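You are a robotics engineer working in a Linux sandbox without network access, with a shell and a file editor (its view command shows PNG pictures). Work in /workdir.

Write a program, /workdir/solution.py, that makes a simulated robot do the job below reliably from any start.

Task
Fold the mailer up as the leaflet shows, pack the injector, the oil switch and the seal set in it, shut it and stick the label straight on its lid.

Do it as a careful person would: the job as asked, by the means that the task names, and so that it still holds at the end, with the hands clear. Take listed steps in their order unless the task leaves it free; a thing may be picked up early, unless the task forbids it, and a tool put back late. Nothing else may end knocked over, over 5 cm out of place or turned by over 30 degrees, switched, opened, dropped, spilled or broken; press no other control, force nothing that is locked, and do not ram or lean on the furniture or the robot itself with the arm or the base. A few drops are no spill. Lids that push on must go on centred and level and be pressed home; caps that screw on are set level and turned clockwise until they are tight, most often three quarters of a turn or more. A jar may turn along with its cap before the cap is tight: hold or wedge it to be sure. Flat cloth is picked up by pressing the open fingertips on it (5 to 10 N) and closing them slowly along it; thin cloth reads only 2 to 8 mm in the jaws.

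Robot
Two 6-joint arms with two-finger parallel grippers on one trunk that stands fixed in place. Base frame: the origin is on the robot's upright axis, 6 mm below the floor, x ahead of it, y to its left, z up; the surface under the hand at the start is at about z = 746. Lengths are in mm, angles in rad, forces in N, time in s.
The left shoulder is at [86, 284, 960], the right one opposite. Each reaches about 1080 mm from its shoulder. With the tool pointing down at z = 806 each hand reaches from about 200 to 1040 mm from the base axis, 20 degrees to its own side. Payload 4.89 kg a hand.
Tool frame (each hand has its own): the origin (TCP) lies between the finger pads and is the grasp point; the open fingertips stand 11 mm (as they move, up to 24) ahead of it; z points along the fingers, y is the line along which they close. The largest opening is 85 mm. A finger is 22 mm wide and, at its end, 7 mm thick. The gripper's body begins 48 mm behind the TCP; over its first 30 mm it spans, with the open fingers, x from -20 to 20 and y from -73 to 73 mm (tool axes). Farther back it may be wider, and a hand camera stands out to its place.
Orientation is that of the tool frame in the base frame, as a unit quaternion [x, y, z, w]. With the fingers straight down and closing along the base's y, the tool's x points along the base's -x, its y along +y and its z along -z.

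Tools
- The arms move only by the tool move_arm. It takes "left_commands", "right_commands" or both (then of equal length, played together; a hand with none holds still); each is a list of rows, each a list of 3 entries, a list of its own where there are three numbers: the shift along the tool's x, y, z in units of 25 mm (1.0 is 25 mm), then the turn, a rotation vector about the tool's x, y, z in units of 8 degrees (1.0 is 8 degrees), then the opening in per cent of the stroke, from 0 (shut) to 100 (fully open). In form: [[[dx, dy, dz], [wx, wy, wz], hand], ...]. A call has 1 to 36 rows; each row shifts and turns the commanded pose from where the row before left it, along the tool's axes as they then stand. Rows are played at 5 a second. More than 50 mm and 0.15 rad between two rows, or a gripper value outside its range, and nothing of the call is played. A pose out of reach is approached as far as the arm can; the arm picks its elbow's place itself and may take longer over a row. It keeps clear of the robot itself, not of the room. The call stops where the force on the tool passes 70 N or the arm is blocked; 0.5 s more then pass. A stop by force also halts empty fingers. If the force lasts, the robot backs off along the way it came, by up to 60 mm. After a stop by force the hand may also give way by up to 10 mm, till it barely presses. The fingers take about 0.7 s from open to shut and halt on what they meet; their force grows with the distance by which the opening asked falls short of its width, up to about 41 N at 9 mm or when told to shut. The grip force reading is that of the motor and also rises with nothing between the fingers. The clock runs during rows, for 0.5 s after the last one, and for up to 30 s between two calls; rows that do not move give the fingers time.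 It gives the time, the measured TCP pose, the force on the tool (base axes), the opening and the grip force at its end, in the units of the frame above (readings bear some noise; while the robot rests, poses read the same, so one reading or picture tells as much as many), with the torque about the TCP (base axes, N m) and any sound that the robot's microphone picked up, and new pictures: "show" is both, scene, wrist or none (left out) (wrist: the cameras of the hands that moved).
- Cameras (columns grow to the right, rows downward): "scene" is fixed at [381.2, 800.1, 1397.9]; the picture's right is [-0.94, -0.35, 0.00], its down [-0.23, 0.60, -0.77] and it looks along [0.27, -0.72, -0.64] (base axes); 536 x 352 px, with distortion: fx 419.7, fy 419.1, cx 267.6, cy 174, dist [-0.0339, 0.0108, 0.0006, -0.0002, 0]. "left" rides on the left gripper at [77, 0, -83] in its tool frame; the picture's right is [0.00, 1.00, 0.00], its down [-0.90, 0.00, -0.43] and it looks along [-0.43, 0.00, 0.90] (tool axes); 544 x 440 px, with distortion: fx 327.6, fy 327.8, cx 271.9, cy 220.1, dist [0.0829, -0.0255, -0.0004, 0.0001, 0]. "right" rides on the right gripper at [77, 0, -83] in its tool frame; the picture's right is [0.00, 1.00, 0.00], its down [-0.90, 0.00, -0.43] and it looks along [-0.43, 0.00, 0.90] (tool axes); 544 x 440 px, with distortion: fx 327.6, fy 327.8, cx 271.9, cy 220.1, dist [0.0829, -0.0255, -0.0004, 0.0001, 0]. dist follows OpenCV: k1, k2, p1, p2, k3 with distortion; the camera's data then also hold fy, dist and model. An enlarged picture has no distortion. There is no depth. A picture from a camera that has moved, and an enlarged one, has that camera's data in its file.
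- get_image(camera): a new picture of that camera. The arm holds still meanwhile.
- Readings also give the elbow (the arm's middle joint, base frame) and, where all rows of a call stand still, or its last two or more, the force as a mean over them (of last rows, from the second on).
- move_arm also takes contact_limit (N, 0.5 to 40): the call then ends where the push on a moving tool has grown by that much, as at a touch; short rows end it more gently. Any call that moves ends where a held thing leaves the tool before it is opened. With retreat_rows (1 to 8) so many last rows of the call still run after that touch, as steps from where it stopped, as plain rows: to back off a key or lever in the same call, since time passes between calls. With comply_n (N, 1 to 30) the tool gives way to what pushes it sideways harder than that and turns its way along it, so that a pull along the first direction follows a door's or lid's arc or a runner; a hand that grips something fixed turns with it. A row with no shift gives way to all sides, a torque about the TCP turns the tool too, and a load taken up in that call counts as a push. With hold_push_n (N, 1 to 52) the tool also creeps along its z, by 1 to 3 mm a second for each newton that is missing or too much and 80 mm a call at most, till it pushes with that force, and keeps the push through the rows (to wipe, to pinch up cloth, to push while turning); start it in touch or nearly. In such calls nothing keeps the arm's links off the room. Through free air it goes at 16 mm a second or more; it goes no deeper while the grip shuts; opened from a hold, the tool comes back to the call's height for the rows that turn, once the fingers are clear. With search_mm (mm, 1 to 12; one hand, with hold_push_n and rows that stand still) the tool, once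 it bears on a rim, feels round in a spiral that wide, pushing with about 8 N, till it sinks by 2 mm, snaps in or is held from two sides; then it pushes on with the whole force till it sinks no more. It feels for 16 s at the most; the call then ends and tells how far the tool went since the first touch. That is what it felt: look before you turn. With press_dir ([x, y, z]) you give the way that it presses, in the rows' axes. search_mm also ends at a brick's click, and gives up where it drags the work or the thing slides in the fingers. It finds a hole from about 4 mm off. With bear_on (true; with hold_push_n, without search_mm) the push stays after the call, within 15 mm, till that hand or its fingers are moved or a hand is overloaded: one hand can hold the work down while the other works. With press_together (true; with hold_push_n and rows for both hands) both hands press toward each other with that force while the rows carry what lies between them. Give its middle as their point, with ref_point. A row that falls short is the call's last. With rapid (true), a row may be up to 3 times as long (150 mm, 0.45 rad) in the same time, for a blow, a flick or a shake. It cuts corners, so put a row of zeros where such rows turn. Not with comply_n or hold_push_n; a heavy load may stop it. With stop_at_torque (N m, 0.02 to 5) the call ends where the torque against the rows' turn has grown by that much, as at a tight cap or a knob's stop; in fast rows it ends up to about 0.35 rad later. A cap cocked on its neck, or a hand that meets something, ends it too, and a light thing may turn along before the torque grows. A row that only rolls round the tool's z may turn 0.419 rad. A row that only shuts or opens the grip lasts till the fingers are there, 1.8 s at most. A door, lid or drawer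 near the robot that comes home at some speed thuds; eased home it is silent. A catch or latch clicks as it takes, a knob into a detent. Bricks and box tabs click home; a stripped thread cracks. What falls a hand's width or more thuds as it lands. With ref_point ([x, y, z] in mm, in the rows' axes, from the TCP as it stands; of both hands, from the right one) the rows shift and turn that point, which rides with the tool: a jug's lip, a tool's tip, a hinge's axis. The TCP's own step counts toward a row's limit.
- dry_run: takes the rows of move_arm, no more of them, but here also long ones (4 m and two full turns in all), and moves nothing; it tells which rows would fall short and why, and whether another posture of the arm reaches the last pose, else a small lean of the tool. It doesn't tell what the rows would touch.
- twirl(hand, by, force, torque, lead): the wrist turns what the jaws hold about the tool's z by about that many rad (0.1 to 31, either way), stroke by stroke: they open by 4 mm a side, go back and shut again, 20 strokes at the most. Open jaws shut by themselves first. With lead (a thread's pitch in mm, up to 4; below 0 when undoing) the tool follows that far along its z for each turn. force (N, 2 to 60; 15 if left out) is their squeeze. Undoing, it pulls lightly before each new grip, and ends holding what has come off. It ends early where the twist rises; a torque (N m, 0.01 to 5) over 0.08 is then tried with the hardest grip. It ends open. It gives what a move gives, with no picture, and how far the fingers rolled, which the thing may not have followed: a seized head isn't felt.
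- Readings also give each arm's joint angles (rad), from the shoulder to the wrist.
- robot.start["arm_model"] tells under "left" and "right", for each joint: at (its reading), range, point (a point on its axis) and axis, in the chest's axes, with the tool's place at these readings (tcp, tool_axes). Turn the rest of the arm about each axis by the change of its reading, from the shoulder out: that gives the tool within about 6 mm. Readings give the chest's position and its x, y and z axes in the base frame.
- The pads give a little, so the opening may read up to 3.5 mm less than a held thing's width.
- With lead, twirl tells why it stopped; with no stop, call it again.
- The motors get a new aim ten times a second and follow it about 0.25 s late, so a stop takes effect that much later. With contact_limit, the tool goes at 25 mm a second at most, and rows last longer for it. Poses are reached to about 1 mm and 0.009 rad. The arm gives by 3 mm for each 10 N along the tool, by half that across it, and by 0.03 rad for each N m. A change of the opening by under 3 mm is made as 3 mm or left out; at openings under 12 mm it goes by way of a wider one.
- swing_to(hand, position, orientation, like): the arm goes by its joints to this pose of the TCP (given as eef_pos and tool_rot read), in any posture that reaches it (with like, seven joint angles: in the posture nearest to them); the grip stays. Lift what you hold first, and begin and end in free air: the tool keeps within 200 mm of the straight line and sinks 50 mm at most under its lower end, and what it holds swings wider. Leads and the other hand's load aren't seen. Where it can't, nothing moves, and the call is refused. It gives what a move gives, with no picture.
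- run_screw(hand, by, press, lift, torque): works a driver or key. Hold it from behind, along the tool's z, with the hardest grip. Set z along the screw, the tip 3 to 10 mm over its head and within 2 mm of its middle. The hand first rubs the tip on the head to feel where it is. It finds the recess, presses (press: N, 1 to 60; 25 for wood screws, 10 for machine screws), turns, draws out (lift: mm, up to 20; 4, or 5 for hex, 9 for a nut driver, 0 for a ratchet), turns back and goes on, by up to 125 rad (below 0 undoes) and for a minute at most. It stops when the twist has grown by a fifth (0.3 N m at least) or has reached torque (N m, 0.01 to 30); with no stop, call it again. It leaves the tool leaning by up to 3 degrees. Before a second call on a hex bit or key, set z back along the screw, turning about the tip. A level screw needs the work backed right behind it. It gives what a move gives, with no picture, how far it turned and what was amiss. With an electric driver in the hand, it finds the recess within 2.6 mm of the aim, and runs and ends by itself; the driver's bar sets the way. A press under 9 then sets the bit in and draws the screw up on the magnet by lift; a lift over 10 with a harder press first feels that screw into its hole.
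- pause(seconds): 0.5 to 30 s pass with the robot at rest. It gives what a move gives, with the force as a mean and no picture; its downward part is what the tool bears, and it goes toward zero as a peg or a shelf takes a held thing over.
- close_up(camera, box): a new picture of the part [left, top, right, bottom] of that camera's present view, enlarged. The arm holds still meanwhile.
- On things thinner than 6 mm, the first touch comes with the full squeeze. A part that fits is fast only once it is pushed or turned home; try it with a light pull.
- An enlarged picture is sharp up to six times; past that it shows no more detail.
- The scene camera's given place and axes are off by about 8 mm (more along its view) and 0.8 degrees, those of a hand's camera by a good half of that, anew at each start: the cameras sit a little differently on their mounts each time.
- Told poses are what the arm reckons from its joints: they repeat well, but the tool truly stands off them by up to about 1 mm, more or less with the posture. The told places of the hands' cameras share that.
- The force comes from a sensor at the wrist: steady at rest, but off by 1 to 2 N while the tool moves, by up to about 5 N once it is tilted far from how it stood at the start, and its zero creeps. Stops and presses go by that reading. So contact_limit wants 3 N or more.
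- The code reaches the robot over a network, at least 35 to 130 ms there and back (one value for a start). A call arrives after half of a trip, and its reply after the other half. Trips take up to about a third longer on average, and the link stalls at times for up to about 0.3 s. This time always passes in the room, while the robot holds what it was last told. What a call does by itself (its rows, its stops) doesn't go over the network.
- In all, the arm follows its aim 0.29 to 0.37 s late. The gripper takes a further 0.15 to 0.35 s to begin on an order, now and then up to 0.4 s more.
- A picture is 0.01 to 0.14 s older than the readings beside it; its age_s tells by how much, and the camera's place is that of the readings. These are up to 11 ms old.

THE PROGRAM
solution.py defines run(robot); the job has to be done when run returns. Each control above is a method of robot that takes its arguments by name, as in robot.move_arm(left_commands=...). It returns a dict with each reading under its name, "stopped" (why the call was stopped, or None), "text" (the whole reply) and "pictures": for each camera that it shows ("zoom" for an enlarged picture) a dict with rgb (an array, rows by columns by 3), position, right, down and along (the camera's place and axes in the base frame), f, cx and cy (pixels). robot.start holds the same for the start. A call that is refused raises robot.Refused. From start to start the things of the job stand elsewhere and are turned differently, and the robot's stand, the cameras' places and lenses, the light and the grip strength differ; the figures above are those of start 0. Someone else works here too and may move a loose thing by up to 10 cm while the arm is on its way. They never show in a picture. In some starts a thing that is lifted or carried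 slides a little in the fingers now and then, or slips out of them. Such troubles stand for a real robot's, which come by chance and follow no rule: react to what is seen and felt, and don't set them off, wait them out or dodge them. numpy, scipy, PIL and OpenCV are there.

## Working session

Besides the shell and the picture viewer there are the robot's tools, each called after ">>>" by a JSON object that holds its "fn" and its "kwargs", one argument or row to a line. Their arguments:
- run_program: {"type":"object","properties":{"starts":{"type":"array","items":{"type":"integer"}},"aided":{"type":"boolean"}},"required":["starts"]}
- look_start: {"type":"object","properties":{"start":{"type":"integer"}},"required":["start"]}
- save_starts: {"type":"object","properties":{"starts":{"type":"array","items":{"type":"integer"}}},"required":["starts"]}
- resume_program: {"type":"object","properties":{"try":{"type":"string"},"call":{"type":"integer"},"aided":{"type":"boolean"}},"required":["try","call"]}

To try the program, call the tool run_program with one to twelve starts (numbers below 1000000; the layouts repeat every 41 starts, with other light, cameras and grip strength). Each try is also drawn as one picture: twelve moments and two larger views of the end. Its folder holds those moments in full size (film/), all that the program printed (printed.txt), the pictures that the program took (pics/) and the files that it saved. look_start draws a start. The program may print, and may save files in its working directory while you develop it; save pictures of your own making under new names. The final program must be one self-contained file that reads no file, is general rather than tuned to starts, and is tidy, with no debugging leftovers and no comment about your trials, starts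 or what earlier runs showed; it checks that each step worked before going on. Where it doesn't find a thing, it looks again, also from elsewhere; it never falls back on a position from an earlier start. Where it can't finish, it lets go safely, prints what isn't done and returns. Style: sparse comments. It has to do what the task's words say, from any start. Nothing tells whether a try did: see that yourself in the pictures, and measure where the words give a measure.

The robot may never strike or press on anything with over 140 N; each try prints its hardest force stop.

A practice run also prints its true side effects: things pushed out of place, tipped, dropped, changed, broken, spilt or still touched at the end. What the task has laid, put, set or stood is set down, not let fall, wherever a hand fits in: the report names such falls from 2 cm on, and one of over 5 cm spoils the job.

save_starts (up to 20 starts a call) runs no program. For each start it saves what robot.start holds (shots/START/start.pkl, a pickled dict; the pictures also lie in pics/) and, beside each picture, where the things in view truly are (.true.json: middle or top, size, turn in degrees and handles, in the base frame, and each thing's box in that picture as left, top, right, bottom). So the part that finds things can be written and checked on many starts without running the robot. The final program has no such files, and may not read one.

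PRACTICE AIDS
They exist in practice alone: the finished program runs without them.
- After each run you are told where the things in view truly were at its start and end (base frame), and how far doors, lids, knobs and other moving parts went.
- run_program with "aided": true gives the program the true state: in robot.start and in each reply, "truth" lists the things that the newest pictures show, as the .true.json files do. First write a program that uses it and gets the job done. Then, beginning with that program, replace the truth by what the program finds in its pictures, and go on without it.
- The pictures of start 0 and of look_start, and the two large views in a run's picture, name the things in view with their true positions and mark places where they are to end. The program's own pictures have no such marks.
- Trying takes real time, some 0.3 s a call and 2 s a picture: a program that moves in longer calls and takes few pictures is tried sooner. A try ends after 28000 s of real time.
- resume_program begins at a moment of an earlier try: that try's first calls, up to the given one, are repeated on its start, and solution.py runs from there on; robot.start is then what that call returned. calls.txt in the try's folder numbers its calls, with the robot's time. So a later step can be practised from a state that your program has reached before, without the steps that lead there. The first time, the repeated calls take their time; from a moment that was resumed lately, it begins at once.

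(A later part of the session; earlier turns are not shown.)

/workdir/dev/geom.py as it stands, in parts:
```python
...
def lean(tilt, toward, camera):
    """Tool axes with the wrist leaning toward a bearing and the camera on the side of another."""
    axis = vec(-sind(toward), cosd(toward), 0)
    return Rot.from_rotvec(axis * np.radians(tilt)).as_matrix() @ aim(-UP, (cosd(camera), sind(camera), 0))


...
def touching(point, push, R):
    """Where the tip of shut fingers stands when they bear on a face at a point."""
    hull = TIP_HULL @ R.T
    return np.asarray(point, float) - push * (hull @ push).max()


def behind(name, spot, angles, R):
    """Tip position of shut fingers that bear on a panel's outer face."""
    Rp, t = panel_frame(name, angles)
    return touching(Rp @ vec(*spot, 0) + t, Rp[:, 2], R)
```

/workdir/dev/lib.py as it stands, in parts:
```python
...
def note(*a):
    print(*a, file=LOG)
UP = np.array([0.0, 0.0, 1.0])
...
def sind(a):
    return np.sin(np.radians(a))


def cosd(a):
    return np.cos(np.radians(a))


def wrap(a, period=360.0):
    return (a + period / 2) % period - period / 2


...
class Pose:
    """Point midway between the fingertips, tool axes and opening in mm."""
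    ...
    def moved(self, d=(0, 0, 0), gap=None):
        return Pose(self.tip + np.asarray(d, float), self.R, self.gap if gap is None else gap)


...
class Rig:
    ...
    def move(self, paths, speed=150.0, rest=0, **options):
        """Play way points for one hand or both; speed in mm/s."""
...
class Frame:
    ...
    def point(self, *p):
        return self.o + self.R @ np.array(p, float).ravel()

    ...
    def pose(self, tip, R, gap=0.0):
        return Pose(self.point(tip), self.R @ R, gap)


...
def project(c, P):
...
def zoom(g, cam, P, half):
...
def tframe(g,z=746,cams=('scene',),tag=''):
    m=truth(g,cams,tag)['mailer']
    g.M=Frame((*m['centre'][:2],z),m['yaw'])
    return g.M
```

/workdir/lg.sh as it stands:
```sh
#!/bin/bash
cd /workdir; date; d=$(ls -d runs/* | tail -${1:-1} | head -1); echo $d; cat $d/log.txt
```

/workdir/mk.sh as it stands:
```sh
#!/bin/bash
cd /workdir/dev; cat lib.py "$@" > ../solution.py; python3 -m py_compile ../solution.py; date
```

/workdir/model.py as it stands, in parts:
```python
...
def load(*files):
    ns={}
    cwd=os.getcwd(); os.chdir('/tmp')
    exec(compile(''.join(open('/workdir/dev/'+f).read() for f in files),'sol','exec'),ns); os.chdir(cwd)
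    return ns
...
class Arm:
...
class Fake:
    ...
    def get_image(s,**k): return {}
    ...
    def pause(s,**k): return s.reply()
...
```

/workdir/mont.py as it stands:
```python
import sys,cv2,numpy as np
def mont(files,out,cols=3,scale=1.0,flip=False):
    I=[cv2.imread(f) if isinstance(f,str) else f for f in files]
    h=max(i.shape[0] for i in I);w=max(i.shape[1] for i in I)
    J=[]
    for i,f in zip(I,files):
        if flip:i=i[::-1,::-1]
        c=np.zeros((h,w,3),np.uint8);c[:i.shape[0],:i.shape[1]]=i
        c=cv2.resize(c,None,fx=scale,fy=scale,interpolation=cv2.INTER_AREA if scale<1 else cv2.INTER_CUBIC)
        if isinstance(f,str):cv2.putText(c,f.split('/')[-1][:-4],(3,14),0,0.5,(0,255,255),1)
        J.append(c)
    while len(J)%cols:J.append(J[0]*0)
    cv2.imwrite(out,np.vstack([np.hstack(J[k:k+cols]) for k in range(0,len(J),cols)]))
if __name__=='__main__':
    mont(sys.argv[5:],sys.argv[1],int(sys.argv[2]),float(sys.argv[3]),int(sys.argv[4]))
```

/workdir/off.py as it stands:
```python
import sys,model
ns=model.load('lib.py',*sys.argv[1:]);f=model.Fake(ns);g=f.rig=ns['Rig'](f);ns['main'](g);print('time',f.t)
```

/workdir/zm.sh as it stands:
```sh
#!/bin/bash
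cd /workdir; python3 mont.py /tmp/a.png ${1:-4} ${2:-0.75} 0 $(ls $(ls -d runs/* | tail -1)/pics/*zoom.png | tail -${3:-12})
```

View /workdir/runs/015_start0/film.png

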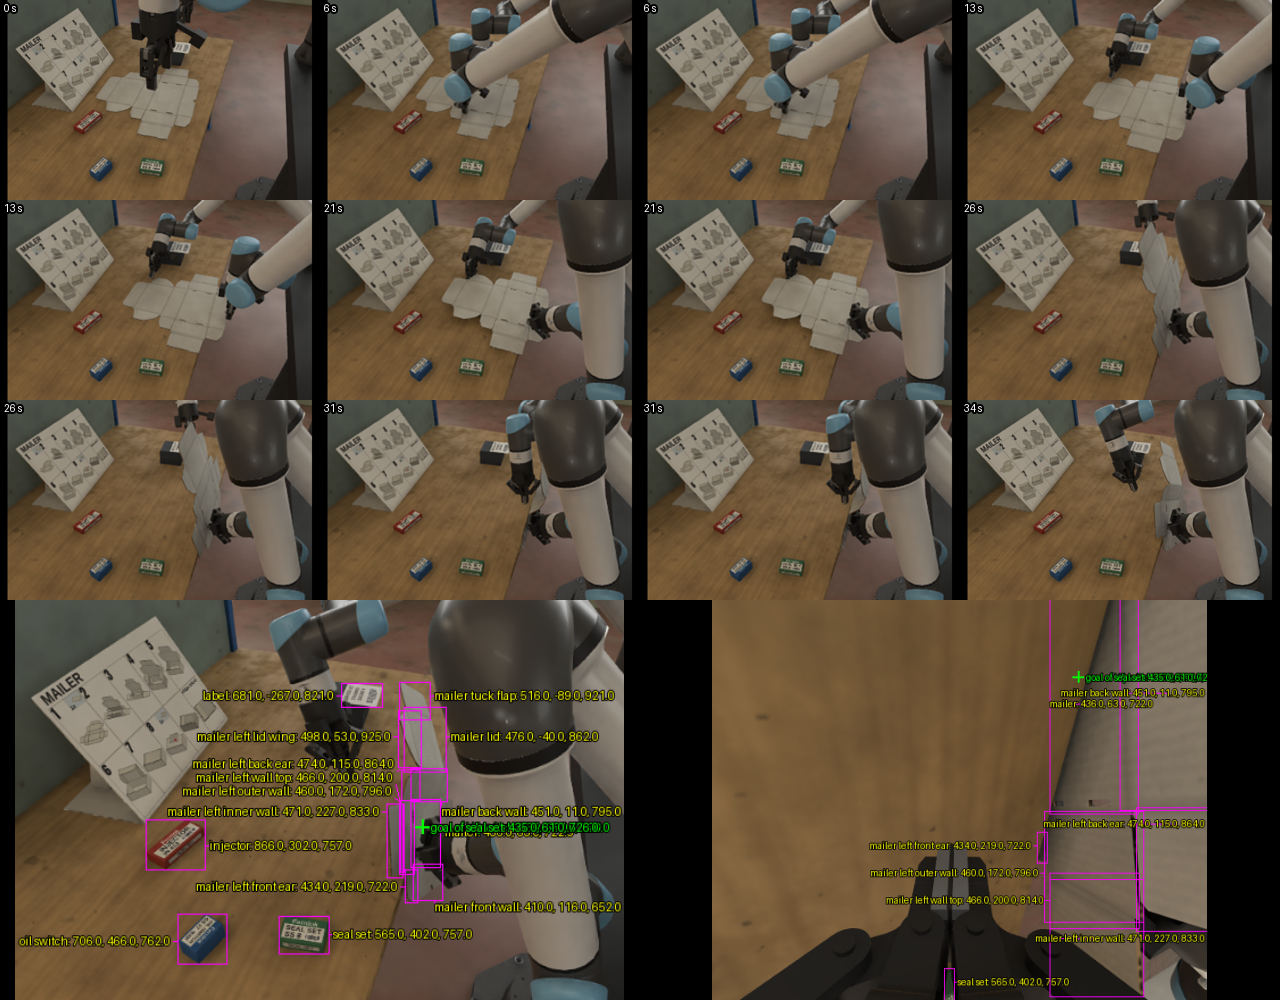

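```bash
cd /workdir && cat model.py && cat dev/e2.py && ./lg.sh && cat runs/015_start0/calls.txt | cut -c1-150
```

```text
"""Offline kinematics and clearance checks."""
import pickle,os,sys,re
import numpy as np,cv2
from scipy.spatial.transform import Rotation as Rot
def load(*files):
    ns={}
    cwd=os.getcwd(); os.chdir('/tmp')
    exec(compile(''.join(open('/workdir/dev/'+f).read() for f in files),'sol','exec'),ns); os.chdir(cwd)
    return ns
START=pickle.load(open('/workdir/shots/0/start.pkl','rb'))
IDX=[0,1,3,4,5,6]
def rod(a,t):
    K=np.array([[0,-a[2],a[1]],[a[2],0,-a[0]],[-a[1],a[0],0]]);return np.eye(3)+np.sin(t)*K+(1-np.cos(t))*K@K
class Arm:
    def __init__(s,h):
        m=START['arm_model'][h]; s.q0=np.array(m['at'])[IDX]; s.rng=np.array(m['range'])[IDX]
        s.P=np.array(m['point'])[IDX]+[0,0,960]; s.A=np.array(m['axis'])[IDX]; s.A/=np.linalg.norm(s.A,axis=1)[:,None]
        s.tcp=np.array(m['tcp'])+[0,0,960]; s.R=np.array(m['tool_axes']).T; s.q=s.q0.copy()
    def fk(s,q):
        R=np.eye(3);t=np.zeros(3);P=[];A=[]
        for p,a,d in zip(s.P,s.A,q-s.q0):
            P.append(R@p+t);A.append(R@a);r=rod(a,d);t=t+R@(p-r@p);R=R@r
        return R@s.tcp+t,R@s.R,np.array(P),np.array(A)
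    def ik(s,p,R):
        q=s.q.copy()
        for i in range(30):
            t,r,P,A=s.fk(q);e=np.r_[(p-t)/300,Rot.from_matrix(R@r.T).as_rotvec()]
            if np.abs(e).max()<1e-4:break
            J=np.vstack([np.cross(A,t-P).T/300,A.T]);d=np.linalg.solve(J.T@J+1e-4*np.eye(6),J.T@e)
            q=np.clip(q+d/max(1,np.abs(d).max()/.3),s.rng[:,0],s.rng[:,1])
        s.q=q;return np.abs(e).max()*300
    def capsules(s):
        t,r,P,A=s.fk(s.q);z=r[:,2]
        lat=P[4]-P[3];lat/=np.linalg.norm(lat);wc=t-z*242;ax=wc-P[4];ax/=np.linalg.norm(ax)
        return {'upper':(P[1],P[2]+lat*131,58),'fore':(P[2],P[3],42),'w1':(P[3]-lat*15,P[4],42),'w2':(P[4]-ax*15,wc,42),'w3':(wc-z*15,t-z*141,40)}
def tipl(g): return np.sqrt(57.5**2-(g/2-5.5)**2)-33
def box(P,lo,hi):
    lo,hi=np.array(lo),np.array(hi);d=np.abs(P-(lo+hi)/2)-(hi-lo)/2
    return np.linalg.norm(np.maximum(d,0),axis=1)+np.minimum(d.max(1),0)
def seg(P,a,b):
    a,b=np.array(a,float),np.array(b,float);t=np.clip((P-a)@(b-a)/((b-a)@(b-a)),0,1);return np.linalg.norm(P-a-t[:,None]*(b-a),axis=1)
def ext(d2,d1): return np.hypot(np.maximum(d2,0),np.maximum(d1,0))+np.minimum(np.maximum(d1,d2),0)
def grip_sdf(P,gap):
    Q=P.copy();Q[:,1]=np.abs(Q[:,1]);h=gap/2;z=tipl(gap);X=np.abs(P[:,0])
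    return {'pad':ext(box(Q[:,[0,2]],(-6,z-33),(6,z-5))-5,np.abs(Q[:,1]-h-3.65)-3.65),'backing':box(Q,(-7,h+7,z-40),(7,h+14,z-7.5)),
     'knuckle':ext(seg(Q[:,1:],(h+8,z-45),(h+27,z-52))-6.5,X-13.5),
     'link':np.minimum(ext(seg(Q[:,1:],(h+8,z-50),(13,-78))-6.5,X-19.5),ext(seg(Q[:,1:],(h+27,z-52),(59+3*gap/85,-72-22*gap/85))-6.5,X-16)),
     'palm':np.minimum(box(Q,(-21,-44,-105),(21,44,-70)),box(Q,(-21,-20,-70),(21,20,-49))),
     'body':ext(np.hypot(P[:,0],P[:,1])-38,np.abs(P[:,2]+150)-47),
     'cam':box(Q,(62,-21,-125),(102,21,-86)),'sbox':box(Q,(-58,-16,-130),(-34,16,-88))}
_c={}
def grip_cloud(gap):
    k=int(round(gap/5))*5
    if k not in _c:
        G=np.mgrid[-60:106:5,-80:81:5,-200:26:5].reshape(3,-1).T.astype(float)
        d=np.min(list(grip_sdf(G,k).values()),0);_c[k]=G[(d<0.5)&(d>-4.5)][::2]
    return _c[k]
def panel_clouds(ns):
    out={}
    for n,(_,_,_,poly) in ns['PANELS'].items():
        p=np.array(poly,'f4');pts=[a+(b-a)*t for a,b in zip(p,np.roll(p,-1,0)) for t in np.arange(0,1,3/max(3,np.linalg.norm(b-a)))]
        pts+=[(x,y) for x in np.arange(p[:,0].min(),p[:,0].max(),7) for y in np.arange(p[:,1].min(),p[:,1].max(),7) if cv2.pointPolygonTest(p,(float(x),float(y)),False)>0]
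        out[n]=np.c_[np.array(pts),np.full(len(pts),1.5)]
    return out
class Fake:
    """Plays rows kinematically and reports reach, arm-arm, table and mailer clearances."""
    class Refused(Exception): pass
    def __init__(s,ns,start=START,near=4,verbose=True):
        s.ns=ns;s.start=start;s.arm={h:Arm(h) for h in ('left','right')};s.t=0;s.near=near;s.verbose=verbose
        s.p={h:np.array(start[h+'_eef_pos']) for h in s.arm};s.R={h:Rot.from_quat(start[h+'_tool_rot']).as_matrix() for h in s.arm};s.g={h:85. for h in s.arm}
        s.clouds=panel_clouds(ns);s.rig=None;s.extra={};s.issues=[]
        for h in s.arm:s.arm[h].ik(s.p[h],s.R[h])
    def reply(s):
        r={'stopped':None,'text':'time_s','time_s':s.t}
        for h in s.arm: r.update({h+'_eef_pos':s.p[h].tolist(),h+'_tool_rot':Rot.from_matrix(s.R[h]).as_quat().tolist(),h+'_ft_force':[0,0,0],h+'_grip_width':s.g[h],h+'_joint angles':np.insert(s.arm[h].q,2,0).tolist()})
        return r
    def get_image(s,**k): return {}
    close_up=get_image
    def pause(s,**k): return s.reply()
    def move_arm(s,left_commands=None,right_commands=None,**k):
        cmd={h:c for h,c in (('left',left_commands),('right',right_commands)) if c};W={}
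        def low(key,d,lim):
            if d<lim and d<W.get(key,(1e9,))[0]:W[key]=(d,i)
        M=getattr(s.rig,'M',None);ang=getattr(s.rig,'angles',{})
        cl=dict(s.extra);old=getattr(s,'old',ang);s.old=dict(ang)
        N=len(next(iter(cmd.values())))
        NM=max([i+1 for c in cmd.values() for i,r in enumerate(c) if np.abs(r[0]).max()>1e-9]+[1])
        for i in range(N):
            if M is not None and s.near is not None and (i==0 or old!=ang):
                tt=min(1,(i+1)/NM);an={n:old.get(n,0)*(1-tt)+tt*ang.get(n,0) for n in s.clouds}
                for n,c in s.clouds.items():
                    R,t=s.ns['panel_frame'](n,an);cl[n]=(c@R.T+t)@M.R.T+M.o
            for h,c in cmd.items():
                d,w,g=c[i];d=np.array(d)*25;w=np.radians(np.array(w)*8)
                assert np.linalg.norm(d)<=50 and np.linalg.norm(w)<=.15,(d,w)
                s.p[h]=s.p[h]+s.R[h]@d;s.R[h]=s.R[h]@Rot.from_rotvec(w).as_matrix();s.g[h]=g*.85
                a=s.arm[h];e=a.ik(s.p[h],s.R[h]);low(h[0]+' REACH',-e,-1)
                mg=np.minimum(a.q-a.rng[:,0],a.rng[:,1]-a.q);low(h[0]+' JOINT%d'%mg.argmin(),np.degrees(mg.min()),10)
                low(h[0]+' SING',np.degrees(abs(np.arcsin(np.sin(a.q[4])))),15)
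                for n,c in cl.items():
                    L=(c-s.p[h])@s.R[h];L=L[(np.abs(L[:,:2]).max(1)<115)&(L[:,2]<35)&(L[:,2]>-210)]
                    if len(L):
                        D={k:v.min()-1.5 for k,v in grip_sdf(L,s.g[h]).items()}
                        nm=n if isinstance(n,str) else n[0]+'+-'[n[1]<0]
                        low(h[0]+' tip/'+nm,min(D.pop('pad'),D.pop('backing')),s.near or 10)
                        k2=min(D,key=D.get);low(h[0]+' '+k2.upper()+'/'+nm,D[k2],s.near or 10)
                    for k2,(p,q,r) in a.capsules().items(): low(h[0]+' '+k2.upper()+'/'+str(n),seg(c,p,q).min()-r,10)
                if M is not None:
                    G=grip_cloud(s.g[h]);G=G[G[:,2]<-15]@s.R[h].T+s.p[h];G=G[G[:,0]>getattr(s,'edge',428)]
                    if len(G):low(h[0]+' TABLE',G[:,2].min()-M.o[2],8)
                for k2,(p,q,r) in a.capsules().items():
                    pts=np.linspace(p,q,8)
                    if k2!='upper': low(h[0]+' %s/TRUNK'%k2,min(box(pts,(-130,-520,700),(150,520,800)).min(),seg(pts,(0,0,700),(0,0,1600)).min()-30)-r,30)
            C={h:s.arm[h].capsules() for h in s.arm}
            for h,o in (('left','right'),('right','left')):
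                G=grip_cloud(s.g[h])@s.R[h].T+s.p[h]
                for k2,(p,q,r) in C[o].items():
                    low('ARMS',seg(G,p,q).min()-r,25)
                    for k3,(p3,q3,r3) in C[h].items(): low('ARMS',seg(np.linspace(p3,q3,12),p,q).min()-r-r3,25)
            if np.linalg.norm(s.p['left']-s.p['right'])<330: low('HANDS',np.min(list(grip_sdf((G-s.p['left'])@s.R['left'],s.g['left']).values())),20)
        s.t+=N/5+.6
        f=sys._getframe(1);where=[]
        while f and len(where)<2:
            if f.f_code.co_filename=='sol' and f.f_code.co_name!='move':where.append('%s:%d'%(f.f_code.co_name,f.f_lineno-f.f_code.co_firstlineno))
            f=f.f_back
        if W:
            s.issues.append((where,W))
            if s.verbose:print('<'.join(where),'(%d)'%N,'; '.join('%s %.0f@%d'%(k,*v) for k,v in W.items()))
        return s.reply()
def main(g):
    M=g.M=Frame((493,66,746),-89)
    V=aim((0,0,-1),(0,-1,0))
    g.move({'right':[M.pose((0,60,8),V,40)]},rest=1)
    g.move({'right':M.pose((0,60,-5),V,40)},speed=30,rest=1)
    M=g.M=Frame((463,66,746),-90)
    g.move({'right':M.pose((0,60,-5),V,40)},speed=60,rest=1)
    g.move({'right':M.pose((0,60,60),V,40)},speed=100)
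    M=tframe(g)
    HL=aim((sind(45),0,-cosd(45)),(0,-1,0))
    def f(v,w,a=30): return M.pose((45,v,w),aim((0,sind(a),-cosd(a)),(1,0,0)))
    g.move({'right':f(-150,60)})
    g.move({'left':M.pose((-40,30,60),HL)})
    g.move({'left':M.pose((-40,30,10),HL),'right':f(-140,-20,45)},rest=1)
    g.move({'left':M.pose((-40,30,-2),HL),'right':f(-118,-20,45)},speed=30,rest=2)
    def push(t,r=45):
        a=max(0,45-t/2)
        d=vec(-cosd(t),sind(t));n=vec(-sind(t),-cosd(t))
        c=vec(-61.5,1.5)+r*d+1.5*n
        c=c-7*vec(cosd(a),sind(a))
        return f(c[0],c[1],a)
    cur=0
    for top in (20,40,65,90,110,130,150):
        g.move({'right':[push(t) for t in np.linspace(cur,top,6)]},speed=50,rest=2)
        truth(g,('right',),'held')
        cur=max(-3,top-65)
        g.move({'right':[push(t) for t in np.linspace(top,cur,6)]},speed=50,rest=2)
        truth(g,('right',),'free')
    g.robot.pause(seconds=15)
    truth(g,('right',),'free15')
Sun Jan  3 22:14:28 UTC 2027
runs/015_start0
t=3.3 | l -119.8,59.7,60.3 e 0.2,-0.3,0.3 0.4d F 0.3,0.4,0.1 g 0.0 | r 119.5,59.0,59.7 e -0.5,-1.0,-0.3 0.3d F 0.1,-0.0,0.0 g 0.0
t=4.4 | l -120.0,60.1,7.9 e 0.0,0.1,-0.1 0.1d F 0.4,0.5,0.0 g 0.0 | r 119.5,58.8,8.5 e -0.5,-1.2,0.5 0.3d F -0.1,0.3,0.6 g 0.0
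t=5.5 | l -120.1,60.2,2.6 e -0.1,0.2,3.6 0.3d F -0.8,-0.2,5.4 g 0.0 | r 119.6,59.3,3.0 e -0.4,-0.7,4.0 0.4d F 0.7,-2.2,10.0 g 0.0
t=8.9 | l -119.4,61.4,2.3 e 0.6,1.4,3.3 0.3d F 1.4,3.0,7.5 g 0.0 | r 120.0,61.8,2.7 e 0.0,1.8,3.7 0.5d F 1.0,3.1,8.8 g 0.0
t=10.3 | l -120.4,59.9,60.2 e -0.4,-0.1,0.2 0.2d F 0.8,0.5,-0.8 g 0.0 | r 120.1,59.7,59.4 e 0.1,-0.3,-0.6 0.3d F 0.7,0.1,-0.1 g 0.0
t=13.2 | l -29.9,-107.7,7.5 e 0.1,0.3,0.6 0.2d F -0.6,-0.6,-0.1 g 0.0 | r 109.4,271.4,11.3 e -0.6,-0.6,-0.7 0.3d F 0.4,1.9,1.4 g 0.0
t=15.0 | l -30.0,-107.7,-8.3 e -0.0,0.3,0.7 0.2d F 0.5,0.8,1.6 g 0.0
t=16.5 | r 65.2,271.8,8.5 e -0.8,-0.2,-0.5 0.3d F 1.0,2.3,0.8 g 0.0
t=18.2 | l -30.1,-107.9,19.2 e -0.1,0.1,0.8 0.2d F 0.9,0.4,-0.6 g 0.0
t=20.5 | l -86.3,-42.2,20.7 e -0.3,-0.2,1.0 0.3d F 1.3,3.1,0.2 g 0.0
t=22.1 | l -86.2,-42.3,5.0 e -0.2,-0.3,7.6 0.7d F 1.2,4.5,21.2 g 0.0
t=26.3 | r 61.8,71.6,207.9 e -0.2,-0.6,-0.1 0.1d F -0.3,0.7,1.4 g 0.0
t=29.2 | r -30.6,27.2,89.8 e -0.6,-0.2,0.9 0.3d F 0.3,0.3,0.8 g 0.0 the right forearm leant on something, up to 8 N
t=31.4 | r -30.6,-14.1,56.9 e -0.6,0.3,0.5 0.3d F -0.4,0.6,0.7 g 0.0 the right forearm leant on something, up to 20 N
t=34.3 | r -30.5,106.1,83.9 e -0.5,-1.0,-0.5 0.2d F -0.0,-0.4,0.7 g 0.0 the right forearm leant on something, up to 9 N
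1 3.3 s move_arm
2 4.4 s move_arm
3 5.5 s move_arm
4 8.9 s move_arm
5 10.3 s move_arm
6 13.2 s move_arm
7 15.0 s move_arm
8 16.5 s move_arm
9 18.2 s move_arm
10 20.5 s move_arm
11 22.1 s move_arm
12 26.3 s move_arm
13 29.2 s move_arm
14 31.4 s move_arm
15 34.3 s move_arm
```

```bash
cd /workdir && cat ortho1.py && python3 -c "
import json
for t in json.load(open('shots/0/pics/000_scene.true.json')): print(t)
" | cut -c1-330; ls shots/0/pics runs/014_start0/pics | head -20; cat runs/014_start0/pics/*right.json | head -c 900
```

```text
import pickle,sys,os
os.chdir('/tmp'); exec(open('/workdir/dev/lib.py').read()); os.chdir('/workdir')
from mont import mont
out=[]
for s in range(24):
    d=pickle.load(open(f'shots/{s}/start.pkl','rb'))
    import json
    z=json.load(open(f'shots/{s}/pics/000_scene.true.json'))['things'][0]['foot_top_z'][0]
    Y,X=np.meshgrid(np.arange(650,-650,-3.3),np.arange(1200,350,-3.3))
    P=np.dstack([X,Y,X*0+z]);o=None
    for cam in ['scene']:
        c=d['pictures'][cam];uv=project(c,P).astype('f4')
        o=cv2.remap(c['rgb'],uv[...,0],uv[...,1],1)[...,::-1].copy()
    for x in range(400,1200,100):
        for y in range(-600,601,100): cv2.circle(o,(int((650-y)/3.3),int((1200-x)/3.3)),1,(0,255,255) if x%500==0 or y==0 else (255,255,0),-1)
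    cv2.putText(o,str(s),(3,15),0,.5,(255,255,255))
    out.append(o)
mont(out,'/tmp/a.png',4)
time_s
things
runs/014_start0/pics:
018_scene.json
018_scene.png
026_right.json
026_right.png
028_right.json
028_right.png
031_right.json
031_right.png
033_right.json
033_right.png
036_right.json
036_right.png
038_right.json
038_right.png
041_right.json
041_right.png
043_right.json
043_right.png
046_right.json
{"position": [297.4, -55.9, 843.1], "right": [-0.8193, -0.0028, -0.5733], "down": [-0.2494, 0.9023, 0.3519], "along": [0.5163, 0.4313, -0.7399], "f": 327.6, "cx": 271.9, "cy": 220.1, "fy": 327.8, "dist": [0.0829, -0.0255, -0.0004, 0.0001, 0], "model": "radial", "age_s": 0.044}{"position": [280.2, -55.6, 811.8], "right": [-0.6885, -0.0007, -0.7253], "down": [-0.3128, 0.9025, 0.296], "along": [0.6544, 0.4306, -0.6216], "f": 327.6, "cx": 271.9, "cy": 220.1, "fy": 327.8, "dist": [0.0829, -0.0255, -0.0004, 0.0001, 0], "model": "radial", "age_s": 0.039}{"position": [319.8, -55.6, 867.5], "right": [-0.9084, -0.002, -0.4181], "down": [-0.1825, 0.9016, 0.3921], "along": [0.3762, 0.4325, -0.8194], "f": 327.6, "cx": 271.9, "cy": 220.1, "fy": 327.8, "dist": [0.0829, -0.0255, -0.0004, 0.0001, 0], "model": "radial", "age_s": 0.037}{"position": [279.9, -55.4, 812.0], "right": [-0.6923, 0.004, -0.7216],
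```

```bash
cd /workdir && cat > /tmp/o.py <<'E'
import pickle,sys,os,json
sys.path.insert(0,'/workdir')
import model,cv2,numpy as np
from mont import mont
ns=model.load('lib.py','geom.py');project=ns['project']
d=pickle.load(open('/workdir/shots/0/start.pkl','rb'));out=[]
Y,X=np.meshgrid(np.arange(600,-500,-2.),np.arange(1000,300,-2.));P=np.dstack([X,Y,X*0+746])
for cam in ('left','right'):
    c=d['pictures'][cam];uv=project(c,P).astype('f4');o=cv2.remap(c['rgb'],uv[...,0],uv[...,1],1)[...,::-1].copy()
    for y in range(-500,601,50): cv2.circle(o,(int((600-y)/2),int((1000-428)/2)),1,(0,255,255),-1)
    out.append(o)
mont(out,'/tmp/a.png',2)
for t in json.load(open('/workdir/shots/0/pics/000_scene.true.json'))['things'][:9]: print(str(t)[:400])
E
python3 /tmp/o.py
```

```text
{'name': 'mailer', 'centre': [641.0, 50.0, 747.0], 'size': [206.0, 123.0, 3.0], 'yaw': -84.0, 'tilt': 0, 'foot_top_z': [746.0, 749.0], 'box': [243, 142, 313, 204]}
{'name': 'injector', 'centre': [866.0, 302.0, 757.0], 'size': [105.0, 46.0, 22.0], 'yaw': -101.0, 'tilt': 0, 'foot_top_z': [746.0, 768.0], 'box': [115, 193, 167, 237]}
{'name': 'mailer inside', 'top': [645.0, 50.0, 749.0], 'size': [162.0, 96.0], 'yaw': -84.0}
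{'name': 'oil switch', 'centre': [706.0, 466.0, 762.0], 'size': [60.0, 36.0, 32.0], 'yaw': 77.0, 'tilt': 0, 'foot_top_z': [746.0, 778.0], 'box': [143, 276, 186, 320]}
{'name': 'seal set', 'centre': [565.0, 402.0, 757.0], 'size': [70.0, 45.0, 22.0], 'yaw': -169.0, 'tilt': 0, 'foot_top_z': [746.0, 768.0], 'box': [232, 278, 276, 311]}
{'name': 'label', 'centre': [681.0, -267.0, 821.0], 'size': [110.0, 92.0, 0.0], 'yaw': -83.0, 'tilt': 0, 'foot_top_z': [820.0, 822.0], 'box': [290, 73, 323, 94]}
{'name': 'mailer right inner wall', 'centre': [662.0, -151.0, 747.0], 'handles': [[665.0, -173.0, 747.0]], 'moves': 'turns', 'axis': [-0.99, -0.11, 0.0], 'pivot': [659.0, -121.0, 747.0], 'now': 0.0, 'shut_open': [90.0, 0.0], 'box': [275, 118, 319, 135]}
{'name': 'mailer right wall top', 'centre': [659.0, -117.0, 747.0], 'moves': 'turns', 'axis': [-0.99, -0.11, 0.0], 'pivot': [658.0, -114.0, 747.0], 'now': 0.0, 'shut_open': [90.0, 0.0], 'box': [274, 129, 317, 137]}
{'name': 'label feeder', 'centre': [717.0, -262.0, 783.0], 'size': [120.0, 118.0, 75.0], 'yaw': -83.0, 'tilt': 0, 'foot_top_z': [746.0, 821.0], 'box': [287, 73, 312, 116]}
```

View /tmp/a.png

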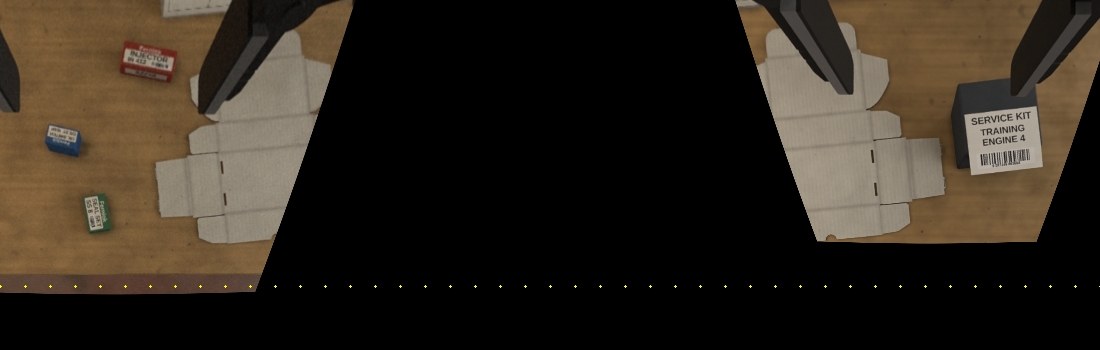

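```bash
cd /workdir
cat > dev/f1.py <<'E'


HAND = {1: 'right', -1: 'left'}


def bearing(side, a):
    """A bearing given for the right half of the mailer, mirrored for the left half."""
    return a if side > 0 else 180 - a


def slant(side, tilt, toward, camera):
    return lean(tilt, bearing(side, toward), bearing(side, camera))


def above(g, spot, R, height):
    """Shut fingers whose lowest point is this high over the table."""
    return g.M.pose(touching((*spot, height), -UP, R), R)


def hold(g, hand, spot, R, force=28, level=3.0, by=60):
    g.move({hand: [above(g, spot, R, level + by), above(g, spot, R, level + 6)]})
    g.move({hand: above(g, spot, R, level - force / 2.6)}, speed=30)


def rise(g, hand, by=60):
    g.move({hand: [g.at[hand].moved(UP * 14), g.at[hand].moved(UP * by)]}, speed=100)


def drag(g, goal, spots):
    R = lean(0, 0, 180)
    start = g.M
    def at(M, z):
        return {h: Pose(M.point(*s, z), R, 0) for h, s in spots.items()}
    g.move(at(start, 60))
    g.move(at(start, 8))
    g.move(at(start, -1), speed=30)
    steps = [at(Frame(start.o + t * (goal.o - start.o), start.yaw + t * wrap(goal.yaw - start.yaw)), -1) for t in np.linspace(0, 1, 7)[1:]]
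    g.M = goal
    g.move({h: [s[h] for s in steps] for h in spots}, speed=100, rest=1)
    g.move(at(goal, 60))


def on_back_arc(g, a):
    r = np.interp(a, (0, 90), (206, 196))
    return g.M.pose((66, 61.5 + r * cosd(a) + 12.5 * sind(a), 1.5 + r * sind(a) - 10 * cosd(a)), lean(50, 0, 90))


def raise_back(g):
    M = g.M
    V = lean(0, 0, -90)
    R = lean(50, 0, 90)
    g.move({'left': [above(g, (-30, -100), V, 60), above(g, (-30, -100), V, 7)],
            'right': [M.pose((135, 272, 90), R), M.pose((110, 272, 12), R)]})
    g.move({'left': above(g, (-30, -100), V, -12)}, speed=20, rest=1)
    check(g, 'seesaw')
    g.move({'right': M.pose((66, 270, 10), R)}, speed=60)
    g.move({'left': above(g, (-30, -100), V, 10)}, speed=30)
    rise(g, 'left', 40)
    hold(g, 'left', (-50, 15), lean(30, 180, -90), by=30)
    g.angles['back'] = 90
    g.move({'right': [on_back_arc(g, a) for a in range(15, 91, 15)]}, speed=120)
    check(g, 'up')
    g.angles['back'] = 45
    g.move({'right': [on_back_arc(g, a) for a in (75, 60, 45, 35)]}, speed=120)
    check(g, 'rest')
    rise(g, 'left', 40)
    hold(g, 'left', (-205, 15), lean(25, 180, -90), by=30)


def bend_back(g, over, start=35):
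    g.angles['back'] = over - 5
    g.move({'right': [on_back_arc(g, a) for a in np.linspace(start, over, 10)[1:]]}, speed=150, rest=1)
    check(g, 'over')
    g.angles['back'] = 85
    g.move({'right': [on_back_arc(g, a) for a in np.linspace(over, 65, 8)[1:]]}, speed=150, rest=1)
    check(g, 'free')


def on_front_arc(g, a):
    R = lean(np.interp(a, (0, 90), (45, 8)), -90, 0)
    return g.M.pose(behind('front', (45, -108), {'front': a}, R), R)


def raise_front(g, over):
    M = g.M
    R = lean(45, -90, 0)
    rise(g, 'left', 40)
    hold(g, 'left', (-50, 12), lean(35, -160, -90), by=30)
    g.move({'right': [M.pose((200, 150, 200), lean(30, 0, 60)), M.pose((200, -60, 170), lean(15, -60, 0)), M.pose((60, -150, 70), R), M.pose((45, -145, -25), R)]}, speed=200)
    g.move({'right': M.pose((45, -110, -25), R)}, speed=60)
    g.angles['front'] = over
    g.move({'right': [on_front_arc(g, a) for a in np.linspace(0, over, 11)]}, speed=60, rest=1)
    check(g, 'over')
    g.angles['front'] = 85
    g.move({'right': [on_front_arc(g, a) for a in np.linspace(over, 60, 7)[1:]]}, speed=60, rest=1)
    check(g, 'free')
E
cat > dev/dbg.py <<'E'

def fake(g): return type(g.robot).__name__=='Fake'
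def check(g,tag,at=(0,30,70),half=300,cam='scene'):
    if fake(g): return
    r=zoom(g,cam,g.M.point(at),half) if cam=='scene' else g.robot.get_image(camera=cam)
    T={t['name']:t for t in r.get('truth',[])}
    m=T.get('mailer',{})
    note('TRUTH',tag,m.get('centre'),m.get('yaw'),m.get('tilt'),' '.join('%s=%.0f'%(n[7:].replace('right ','R').replace('left ','L').replace(' wall','').replace('wall ',''),t['now']) for n, t in sorted(T.items()) if 'now' in t and abs(t['now']) > 0.5))
    return T
E
cat > dev/e3.py <<'E'

def main(g):
    g.angles={}
    g.M=Frame((641,49.6,746),-83.9)
    drag(g,Frame((472,70,746),-90),{'left':(-120,60),'right':(120,60)})
    if not fake(g): tframe(g)
    raise_back(g)
    bend_back(g,140)
    raise_front(g,140)
E
sed -i "s/getattr(s,'edge',428)/getattr(s,'edge',450)/" model.py
python3 off.py geom.py f1.py dbg.py e3.py
```

```text
drag:7<main:3 (2) l tip/back ear- -4@1; l tip/outer- -4@1; r tip/back ear+ -4@1; r tip/outer+ -4@1; r tip/base 4@1
drag:10<main:3 (13) l tip/lid 4@0; l tip/wing- -4@0; r tip/wing+ -4@1; l tip/back 4@6; l tip/back ear- -4@6; r tip/back ear+ -4@7; l tip/outer- -4@11; r tip/outer+ -4@11
raise_back:4<main:5 (26) r JOINT5 0@22; r REACH -42@25; l tip/front 4@25
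raise_back:6<main:5 (6) l tip/front -2@1
raise_back:8<main:5 (4) r REACH -64@3; r JOINT5 0@0; r tip/tuck 1@3
raise_back:9<main:5 (4) l tip/front -2@0
hold:2<raise_back:11 (3) l tip/base -4@1
raise_back:13<main:5 (17) r REACH -80@16; r JOINT5 0@0; r tip/tuck -5@13; r KNUCKLE/tuck 4@15
raise_back:16<main:5 (11) r REACH -79@0; r JOINT5 0@0; r tip/tuck 1@0; r KNUCKLE/tuck 0@8; r LINK/tuck -3@10
rise:1<raise_back:18 (3) l tip/base 4@0
hold:2<raise_back:19 (3) l tip/inner- -4@1
bend_back:2<main:6 (19) r REACH -105@18; r JOINT5 0@0; r LINK/tuck -2@0; r tip/tuck -5@15; r tip/lid 2@16
bend_back:5<main:6 (15) r REACH -102@0; r JOINT5 0@0; r tip/lid 3@0; r tip/tuck -5@0
rise:1<raise_front:3 (3) l tip/inner- 4@0
hold:2<raise_front:4 (3) l tip/base -4@2
raise_front:5<main:7 (21) r REACH -615@14; r JOINT5 0@0; r w1/TRUNK 27@20; r w2/TRUNK 21@20
raise_front:6<main:7 (3) r REACH -546@0; r JOINT5 0@0; r w1/TRUNK 21@2; r w2/TRUNK 14@2; r tip/front -5@2
raise_front:8<main:7 (22) r REACH -706@12; r JOINT5 0@0; r tip/front -5@1; r w1/TRUNK 27@0; r w2/TRUNK 20@0
raise_front:11<main:7 (13) r REACH -708@8; r JOINT5 0@0; r tip/front 2@0
time 61.80000000000001
```

```bash
cd /workdir && python3 -c "
import model,numpy as np
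for h in ('left','right'): print(np.degrees(model.Arm(h).rng).round().tolist(), np.degrees(model.Arm(h).q0).round())"
sed -i 's/lean(50, 0, 90)/lean(50, 0, -90)/; s/lean(30, 0, 60)/lean(30, 0, -70)/; s/lean(15, -60, 0)/lean(15, -60, -30)/' dev/f1.py
python3 - <<'E'
s=open('/workdir/model.py').read()
s=s.replace("        if W:\n","        if not os.environ.get('TIP'): W={k:v for k,v in W.items() if ' tip/' not in k}\n        if W:\n")
open('/workdir/model.py','w').write(s)
E
python3 off.py geom.py f1.py dbg.py e3.py
```

```text
[[-170.0, 170.0], [-95.0, 112.0], [2.0, 164.0], [-66.0, 273.0], [-170.0, 170.0], [-175.0, 175.0]] [-11.  -3. 100.  98.  90. -11.]
[[-170.0, 170.0], [-95.0, 112.0], [2.0, 164.0], [-66.0, 273.0], [-170.0, 170.0], [-175.0, 175.0]] [ 13.  20.  88. 108.  90.  13.]
raise_back:13<main:5 (17) r KNUCKLE/tuck 4@15
raise_back:16<main:5 (11) r KNUCKLE/tuck 0@8; r LINK/tuck -3@10
bend_back:2<main:6 (19) r LINK/tuck -2@0
raise_front:5<main:7 (20) r w1/TRUNK 26@19; r w2/TRUNK 19@19; r w3/TRUNK 29@19
raise_front:6<main:7 (3) r w1/TRUNK 21@2; r w2/TRUNK 14@2
raise_front:8<main:7 (22) r w1/TRUNK 27@0; r w2/TRUNK 20@0
time 58.600000000000016
```

```bash
cd /workdir && python3 - <<'E'
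s=open('dev/f1.py').read()
s=s.replace("np.interp(a, (0, 90), (45, 8))","np.interp(a, (30, 110), (32, 5))").replace("R = lean(45, -90, 0)\n","R = lean(32, -90, 0)\n")
s=s.replace("M.pose((45, -145, -25), R)","M.pose((45, -145, -36), R)").replace("M.pose((45, -110, -25), R)","M.pose((45, -115, -36), R)")
open('dev/f1.py','w').write(s)
s=open('dev/geom.py').read()
s=s.replace("    return np.asarray(point, float) - push * (hull @ push).max()","    depth = hull @ push\n    weight = np.exp(depth - depth.max())\n    contact = weight @ hull / weight.sum()\n    return np.asarray(point, float) - contact - push * (depth.max() - contact @ push)")
open('dev/geom.py','w').write(s)
E
TIP=1 python3 off.py geom.py f1.py dbg.py e3.py | tail -5; ./mk.sh geom.py f1.py dbg.py e3.py
```

```text
hold:2<raise_front:4 (3) l tip/base -4@2
raise_front:6<main:7 (3) r tip/front -2@2; r KNUCKLE/front 3@2
raise_front:8<main:7 (14) r tip/front -2@9; r KNUCKLE/front 2@0
raise_front:11<main:7 (8) r tip/front 2@2
time 55.80000000000001
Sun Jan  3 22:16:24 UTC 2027
```

>>> {"fn": "run_program", "kwargs": {
  "starts": [0],
  "aided": true
}}

```text
start 0: the program ran to its end; ended at 60 s after 35 calls; force stops 0; side effects: sk mailer is still touched; picture: runs/016_start0/film.png
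truly, at the start (base frame, mm): mailer middle [641.0, 50.0, 747.0], turned -84.0 degrees; injector middle [866.0, 302.0, 757.0], turned -101.0 degrees; mailer inside top [645.0, 50.0, 749.0], turned -84.0 degrees; oil switch middle [706.0, 466.0, 762.0], turned 77.0 degrees; seal set middle [565.0, 402.0, 757.0], turned -169.0 degrees; label middle [681.0, -267.0, 821.0], turned -83.0 degrees; mailer right inner wall middle [662.0, -151.0, 747.0], turned to 0.0 degrees (shut 90.0, open 0.0); mailer right wall top middle [659.0, -117.0, 747.0], turned to 0.0 degrees (shut 90.0, open 0.0); label feeder middle [717.0, -262.0, 783.0], turned -83.0 degrees; mailer right outer wall middle [655.0, -84.0, 747.0], turned to 0.0 degrees (shut 90.0, open 0.0); mailer right front ear middle [564.0, -87.0, 747.0], turned to -0.0 degrees (shut 90.0, open 0.0); mailer right back ear middle [745.0, -68.0, 747.0], turned to 0.0 degrees (shut 90.0, open 0.0); mailer front wall middle [550.0, 40.0, 747.0], turned to 0.0 degrees (shut 90.0, open 0.0); mailer right lid wing middle [836.0, -45.0, 747.0], turned to 0.0 degrees (shut 90.0, open 0.0); mailer back wall middle [733.0, 59.0, 747.0], turned to -0.0 degrees (shut 90.0, open 0.0); mailer left inner wall middle [620.0, 250.0, 747.0], turned to 0.0 degrees (shut 90.0, open 0.0)
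truly, at the end (base frame, mm): mailer middle [497.0, 72.0, 747.0], turned -86.0 degrees; injector middle [866.0, 302.0, 757.0], turned -101.0 degrees; mailer inside top [501.0, 72.0, 749.0], turned -86.0 degrees; oil switch middle [706.0, 466.0, 762.0], turned 77.0 degrees; seal set middle [565.0, 402.0, 757.0], turned -169.0 degrees; label middle [681.0, -267.0, 821.0], turned -83.0 degrees; mailer front wall middle [425.0, 67.0, 776.0], turned to 69.4 degrees (shut 90.0, open 0.0); mailer back wall middle [574.0, 78.0, 774.0], turned to 60.0 degrees (shut 90.0, open 0.0); mailer right front ear middle [434.0, -60.0, 775.0], turned to -1.2 degrees (shut 90.0, open 0.0); mailer left outer wall middle [487.0, 206.0, 748.0], turned to 0.0 degrees (shut 90.0, open 0.0); mailer left back ear middle [563.0, 205.0, 773.0], turned to 0.0 degrees (shut 90.0, open 0.0); mailer left front ear middle [415.0, 194.0, 775.0], turned to -1.2 degrees (shut 90.0, open 0.0); mailer left wall top middle [484.0, 240.0, 748.0], turned to -0.3 degrees (shut 90.0, open 0.0); mailer lid middle [615.0, 81.0, 854.0], turned to 3.4 degrees (shut 90.0, open 0.0); mailer right outer wall middle [507.0, -61.0, 748.0], turned to 0.0 degrees (shut 90.0, open 0.0); mailer left lid wing middle [608.0, 195.0, 855.0], turned to -1.4 degrees (shut 90.0, open 0.0)
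truly, parts that move: mailer right inner wall turns from 90 (shut) to 0 (open) degrees: 0 at the start, 0 to 0 on the way, 0 at the end; mailer right wall top turns from 90 (shut) to 0 (open) degrees: 0 at the start, 0 to 0.1 on the way, 0.1 at the end; mailer right outer wall turns from 90 (shut) to 0 (open) degrees: 0 at the start, 0 to 0 on the way, 0 at the end; mailer right front ear turns from 90 (shut) to 0 (open) degrees: -0 at the start, -2.2 to 0.2 on the way, -1.2 at the end; mailer right back ear turns from 90 (shut) to 0 (open) degrees: 0 at the start, 0 to 0 on the way, 0 at the end; mailer front wall turns from 90 (shut) to 0 (open) degrees: 0 at the start, -2.7 to 135.6 on the way, 69.4 at the end; mailer right lid wing turns from 90 (shut) to 0 (open) degrees: 0 at the start, 0 to 0.6 on the way, 0.6 at the end; mailer back wall turns from 90 (shut) to 0 (open) degrees: -0 at the start, -0.7 to 75.8 on the way, 60 at the end
```

```bash
cd /workdir && ./lg.sh | tail -n +8; ./zm.sh 4 0.7 8
```

```text
TRUTH  [501.0, 65.0, 748.0] -88.0 0 {}
t=13.4 | l -29.6,-99.9,7.2 e 0.4,0.1,0.2 0.1d F 0.4,0.7,0.0 g 0.0 | r 109.7,271.5,11.6 e -0.3,-0.5,-0.4 0.3d F 0.7,2.0,1.2 g 0.0
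t=15.3 | l -29.4,-99.6,-11.2 e 0.6,0.4,0.8 0.2d F -0.3,0.7,2.0 g 0.0
TRUTH seesaw [496.0, 65.0, 767.0] -88.0 20 back=-1 front=-3
t=17.1 | r 65.7,269.2,9.5 e -0.3,-0.8,-0.5 0.3d F 1.0,1.6,0.8 g 0.0
t=18.6 | l -29.9,-99.4,10.5 e 0.1,0.6,0.5 0.2d F 0.5,0.9,-0.3 g 0.0
t=20.0 | l -30.4,-99.9,50.0 e -0.4,0.1,-0.0 0.2d F 0.2,-0.0,-1.1 g 0.0
t=21.7 | l -42.9,15.1,12.6 e 0.3,0.1,-0.0 0.2d F 1.5,2.4,-0.5 g 0.0
t=23.1 | l -43.1,15.1,3.1 e 0.1,0.1,7.2 0.5d F 0.1,-2.1,18.0 g 0.0
t=27.3 | r 66.4,73.4,197.3 e 0.4,-0.6,-0.2 0.3d F 2.7,6.4,1.2 g 0.0
TRUTH up [493.0, 71.0, 747.0] -88.0 0 back=76 Llid wing=-2 lid=17 Rlid wing=1 tuck flap=4
t=30.3 | r 65.5,233.9,108.7 e -0.5,-0.4,-0.5 0.3d F 0.5,1.1,1.6 g 0.0
TRUTH rest [493.0, 71.0, 747.0] -88.0 0 back=35 lid=4 Rlid wing=1 tuck flap=2
t=31.8 | l -43.2,14.9,36.0 e 0.0,-0.1,0.1 0.1d F 0.5,2.0,-1.1 g 0.0
t=33.9 | l -198.1,14.5,12.2 e 0.1,-0.5,0.2 0.2d F 0.7,1.8,-0.3 g 0.0
t=35.2 | l -197.8,14.6,2.8 e 0.3,-0.4,7.5 0.4d F 1.4,-3.6,20.7 g 0.0
t=39.7 | r 67.3,-81.0,135.8 e 1.3,-0.4,0.7 0.2d F 0.7,2.3,1.9 g 0.0
TRUTH over [491.0, 72.0, 748.0] -88.0 0 Llid wing=-1 lid=10 Rlid wing=1 tuck flap=2
t=43.6 | r 66.5,155.8,177.3 e 0.5,-1.1,-0.1 0.2d F 0.7,1.3,0.3 g 0.0
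TRUTH free [491.0, 72.0, 748.0] -88.0 0 Llid wing=-1 lid=4 Rlid wing=1 tuck flap=2
t=45.0 | l -198.6,14.6,35.0 e -0.5,-0.4,-0.3 0.2d F 0.5,1.3,-1.0 g 0.0
t=47.1 | l -43.4,18.0,14.1 e 0.0,-0.1,-0.0 0.2d F 0.8,3.1,-0.2 g 0.0
t=48.4 | l -43.4,18.1,5.2 e 0.0,-0.0,7.8 0.5d F 0.7,0.1,20.8 g 0.0
t=52.9 | r 46.0,-146.8,-35.7 e 1.0,-1.8,0.3 0.2d F 0.3,1.1,0.2 g 0.0
t=54.2 | r 46.8,-118.9,-36.9 e 1.8,-3.9,-0.9 0.2d F 4.0,-8.5,-0.8 g 0.0
t=57.8 | r 45.8,-37.6,31.9 e 0.8,-2.9,0.5 0.5d F -1.4,-6.8,2.6 g 0.0
TRUTH over [497.0, 72.0, 747.0] -86.0 0 back=60 front=136 Lfront ear=-2 lid=3 Rfront ear=-2
t=60.2 | r 45.9,-95.6,25.7 e 0.9,-0.6,0.8 0.2d F 0.1,0.9,-0.3 g 0.0
TRUTH free [497.0, 72.0, 747.0] -86.0 0 back=60 front=69 Lfront ear=-1 Llid wing=-1 lid=3 Rfront ear=-1
```

View /tmp/a.png

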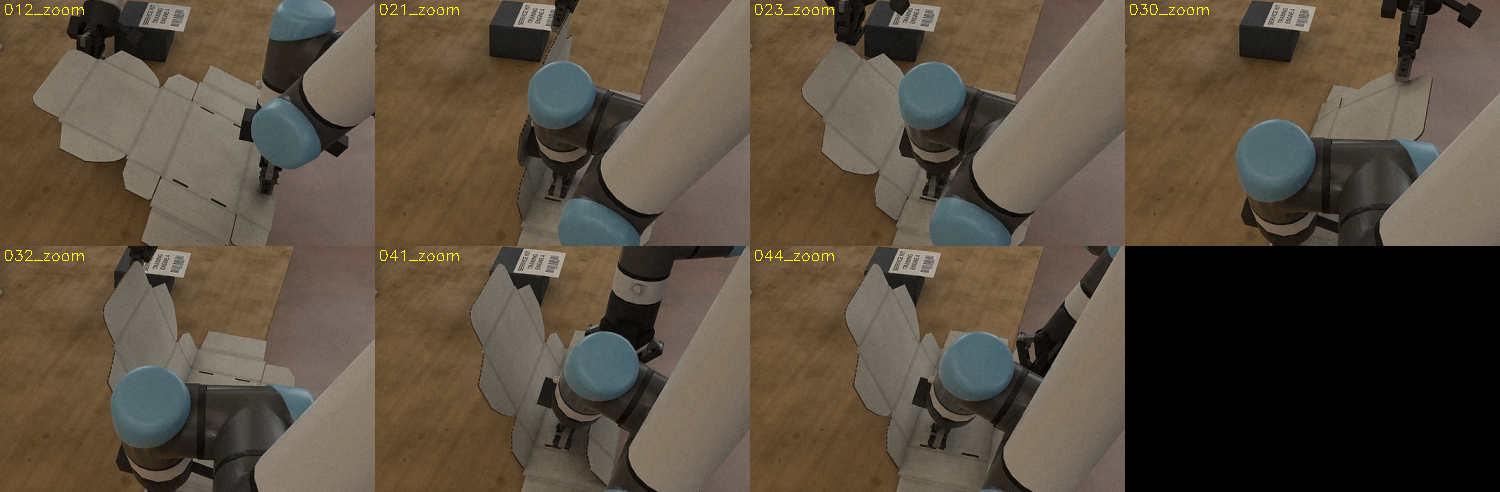

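```bash
cd /workdir && cat > dev/e4.py <<'E'

def main(g):
    g.angles={}
    g.M=Frame((497,72,746),-86)
    g.at['left']=g.at['left'].moved((0,0,-7.8))
    def arc(a,b,speed=100): g.move({'right':[on_front_arc(g,x) for x in np.linspace(a,b,6)]},speed=speed)
    def say(tag):
        T={t['name']:t for t in g.robot.get_image(camera='right').get('truth',[])}
        note('ANG',tag,T.get('mailer front wall',{}).get('now'))
    say('start')
    for top,wait in ((115,0),(115,0),(115,0),(115,5),(115,20),(130,0),(130,0),(130,5),(130,20),(140,0),(140,5),(140,20)):
        arc(60,top)
        if wait: g.robot.pause(seconds=wait); say('held')
        arc(top,60)
        say((top,wait))
    g.robot.pause(seconds=30); say('later')
E
./mk.sh geom.py f1.py dbg.py e4.py
```

```text
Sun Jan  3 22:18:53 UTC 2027
```

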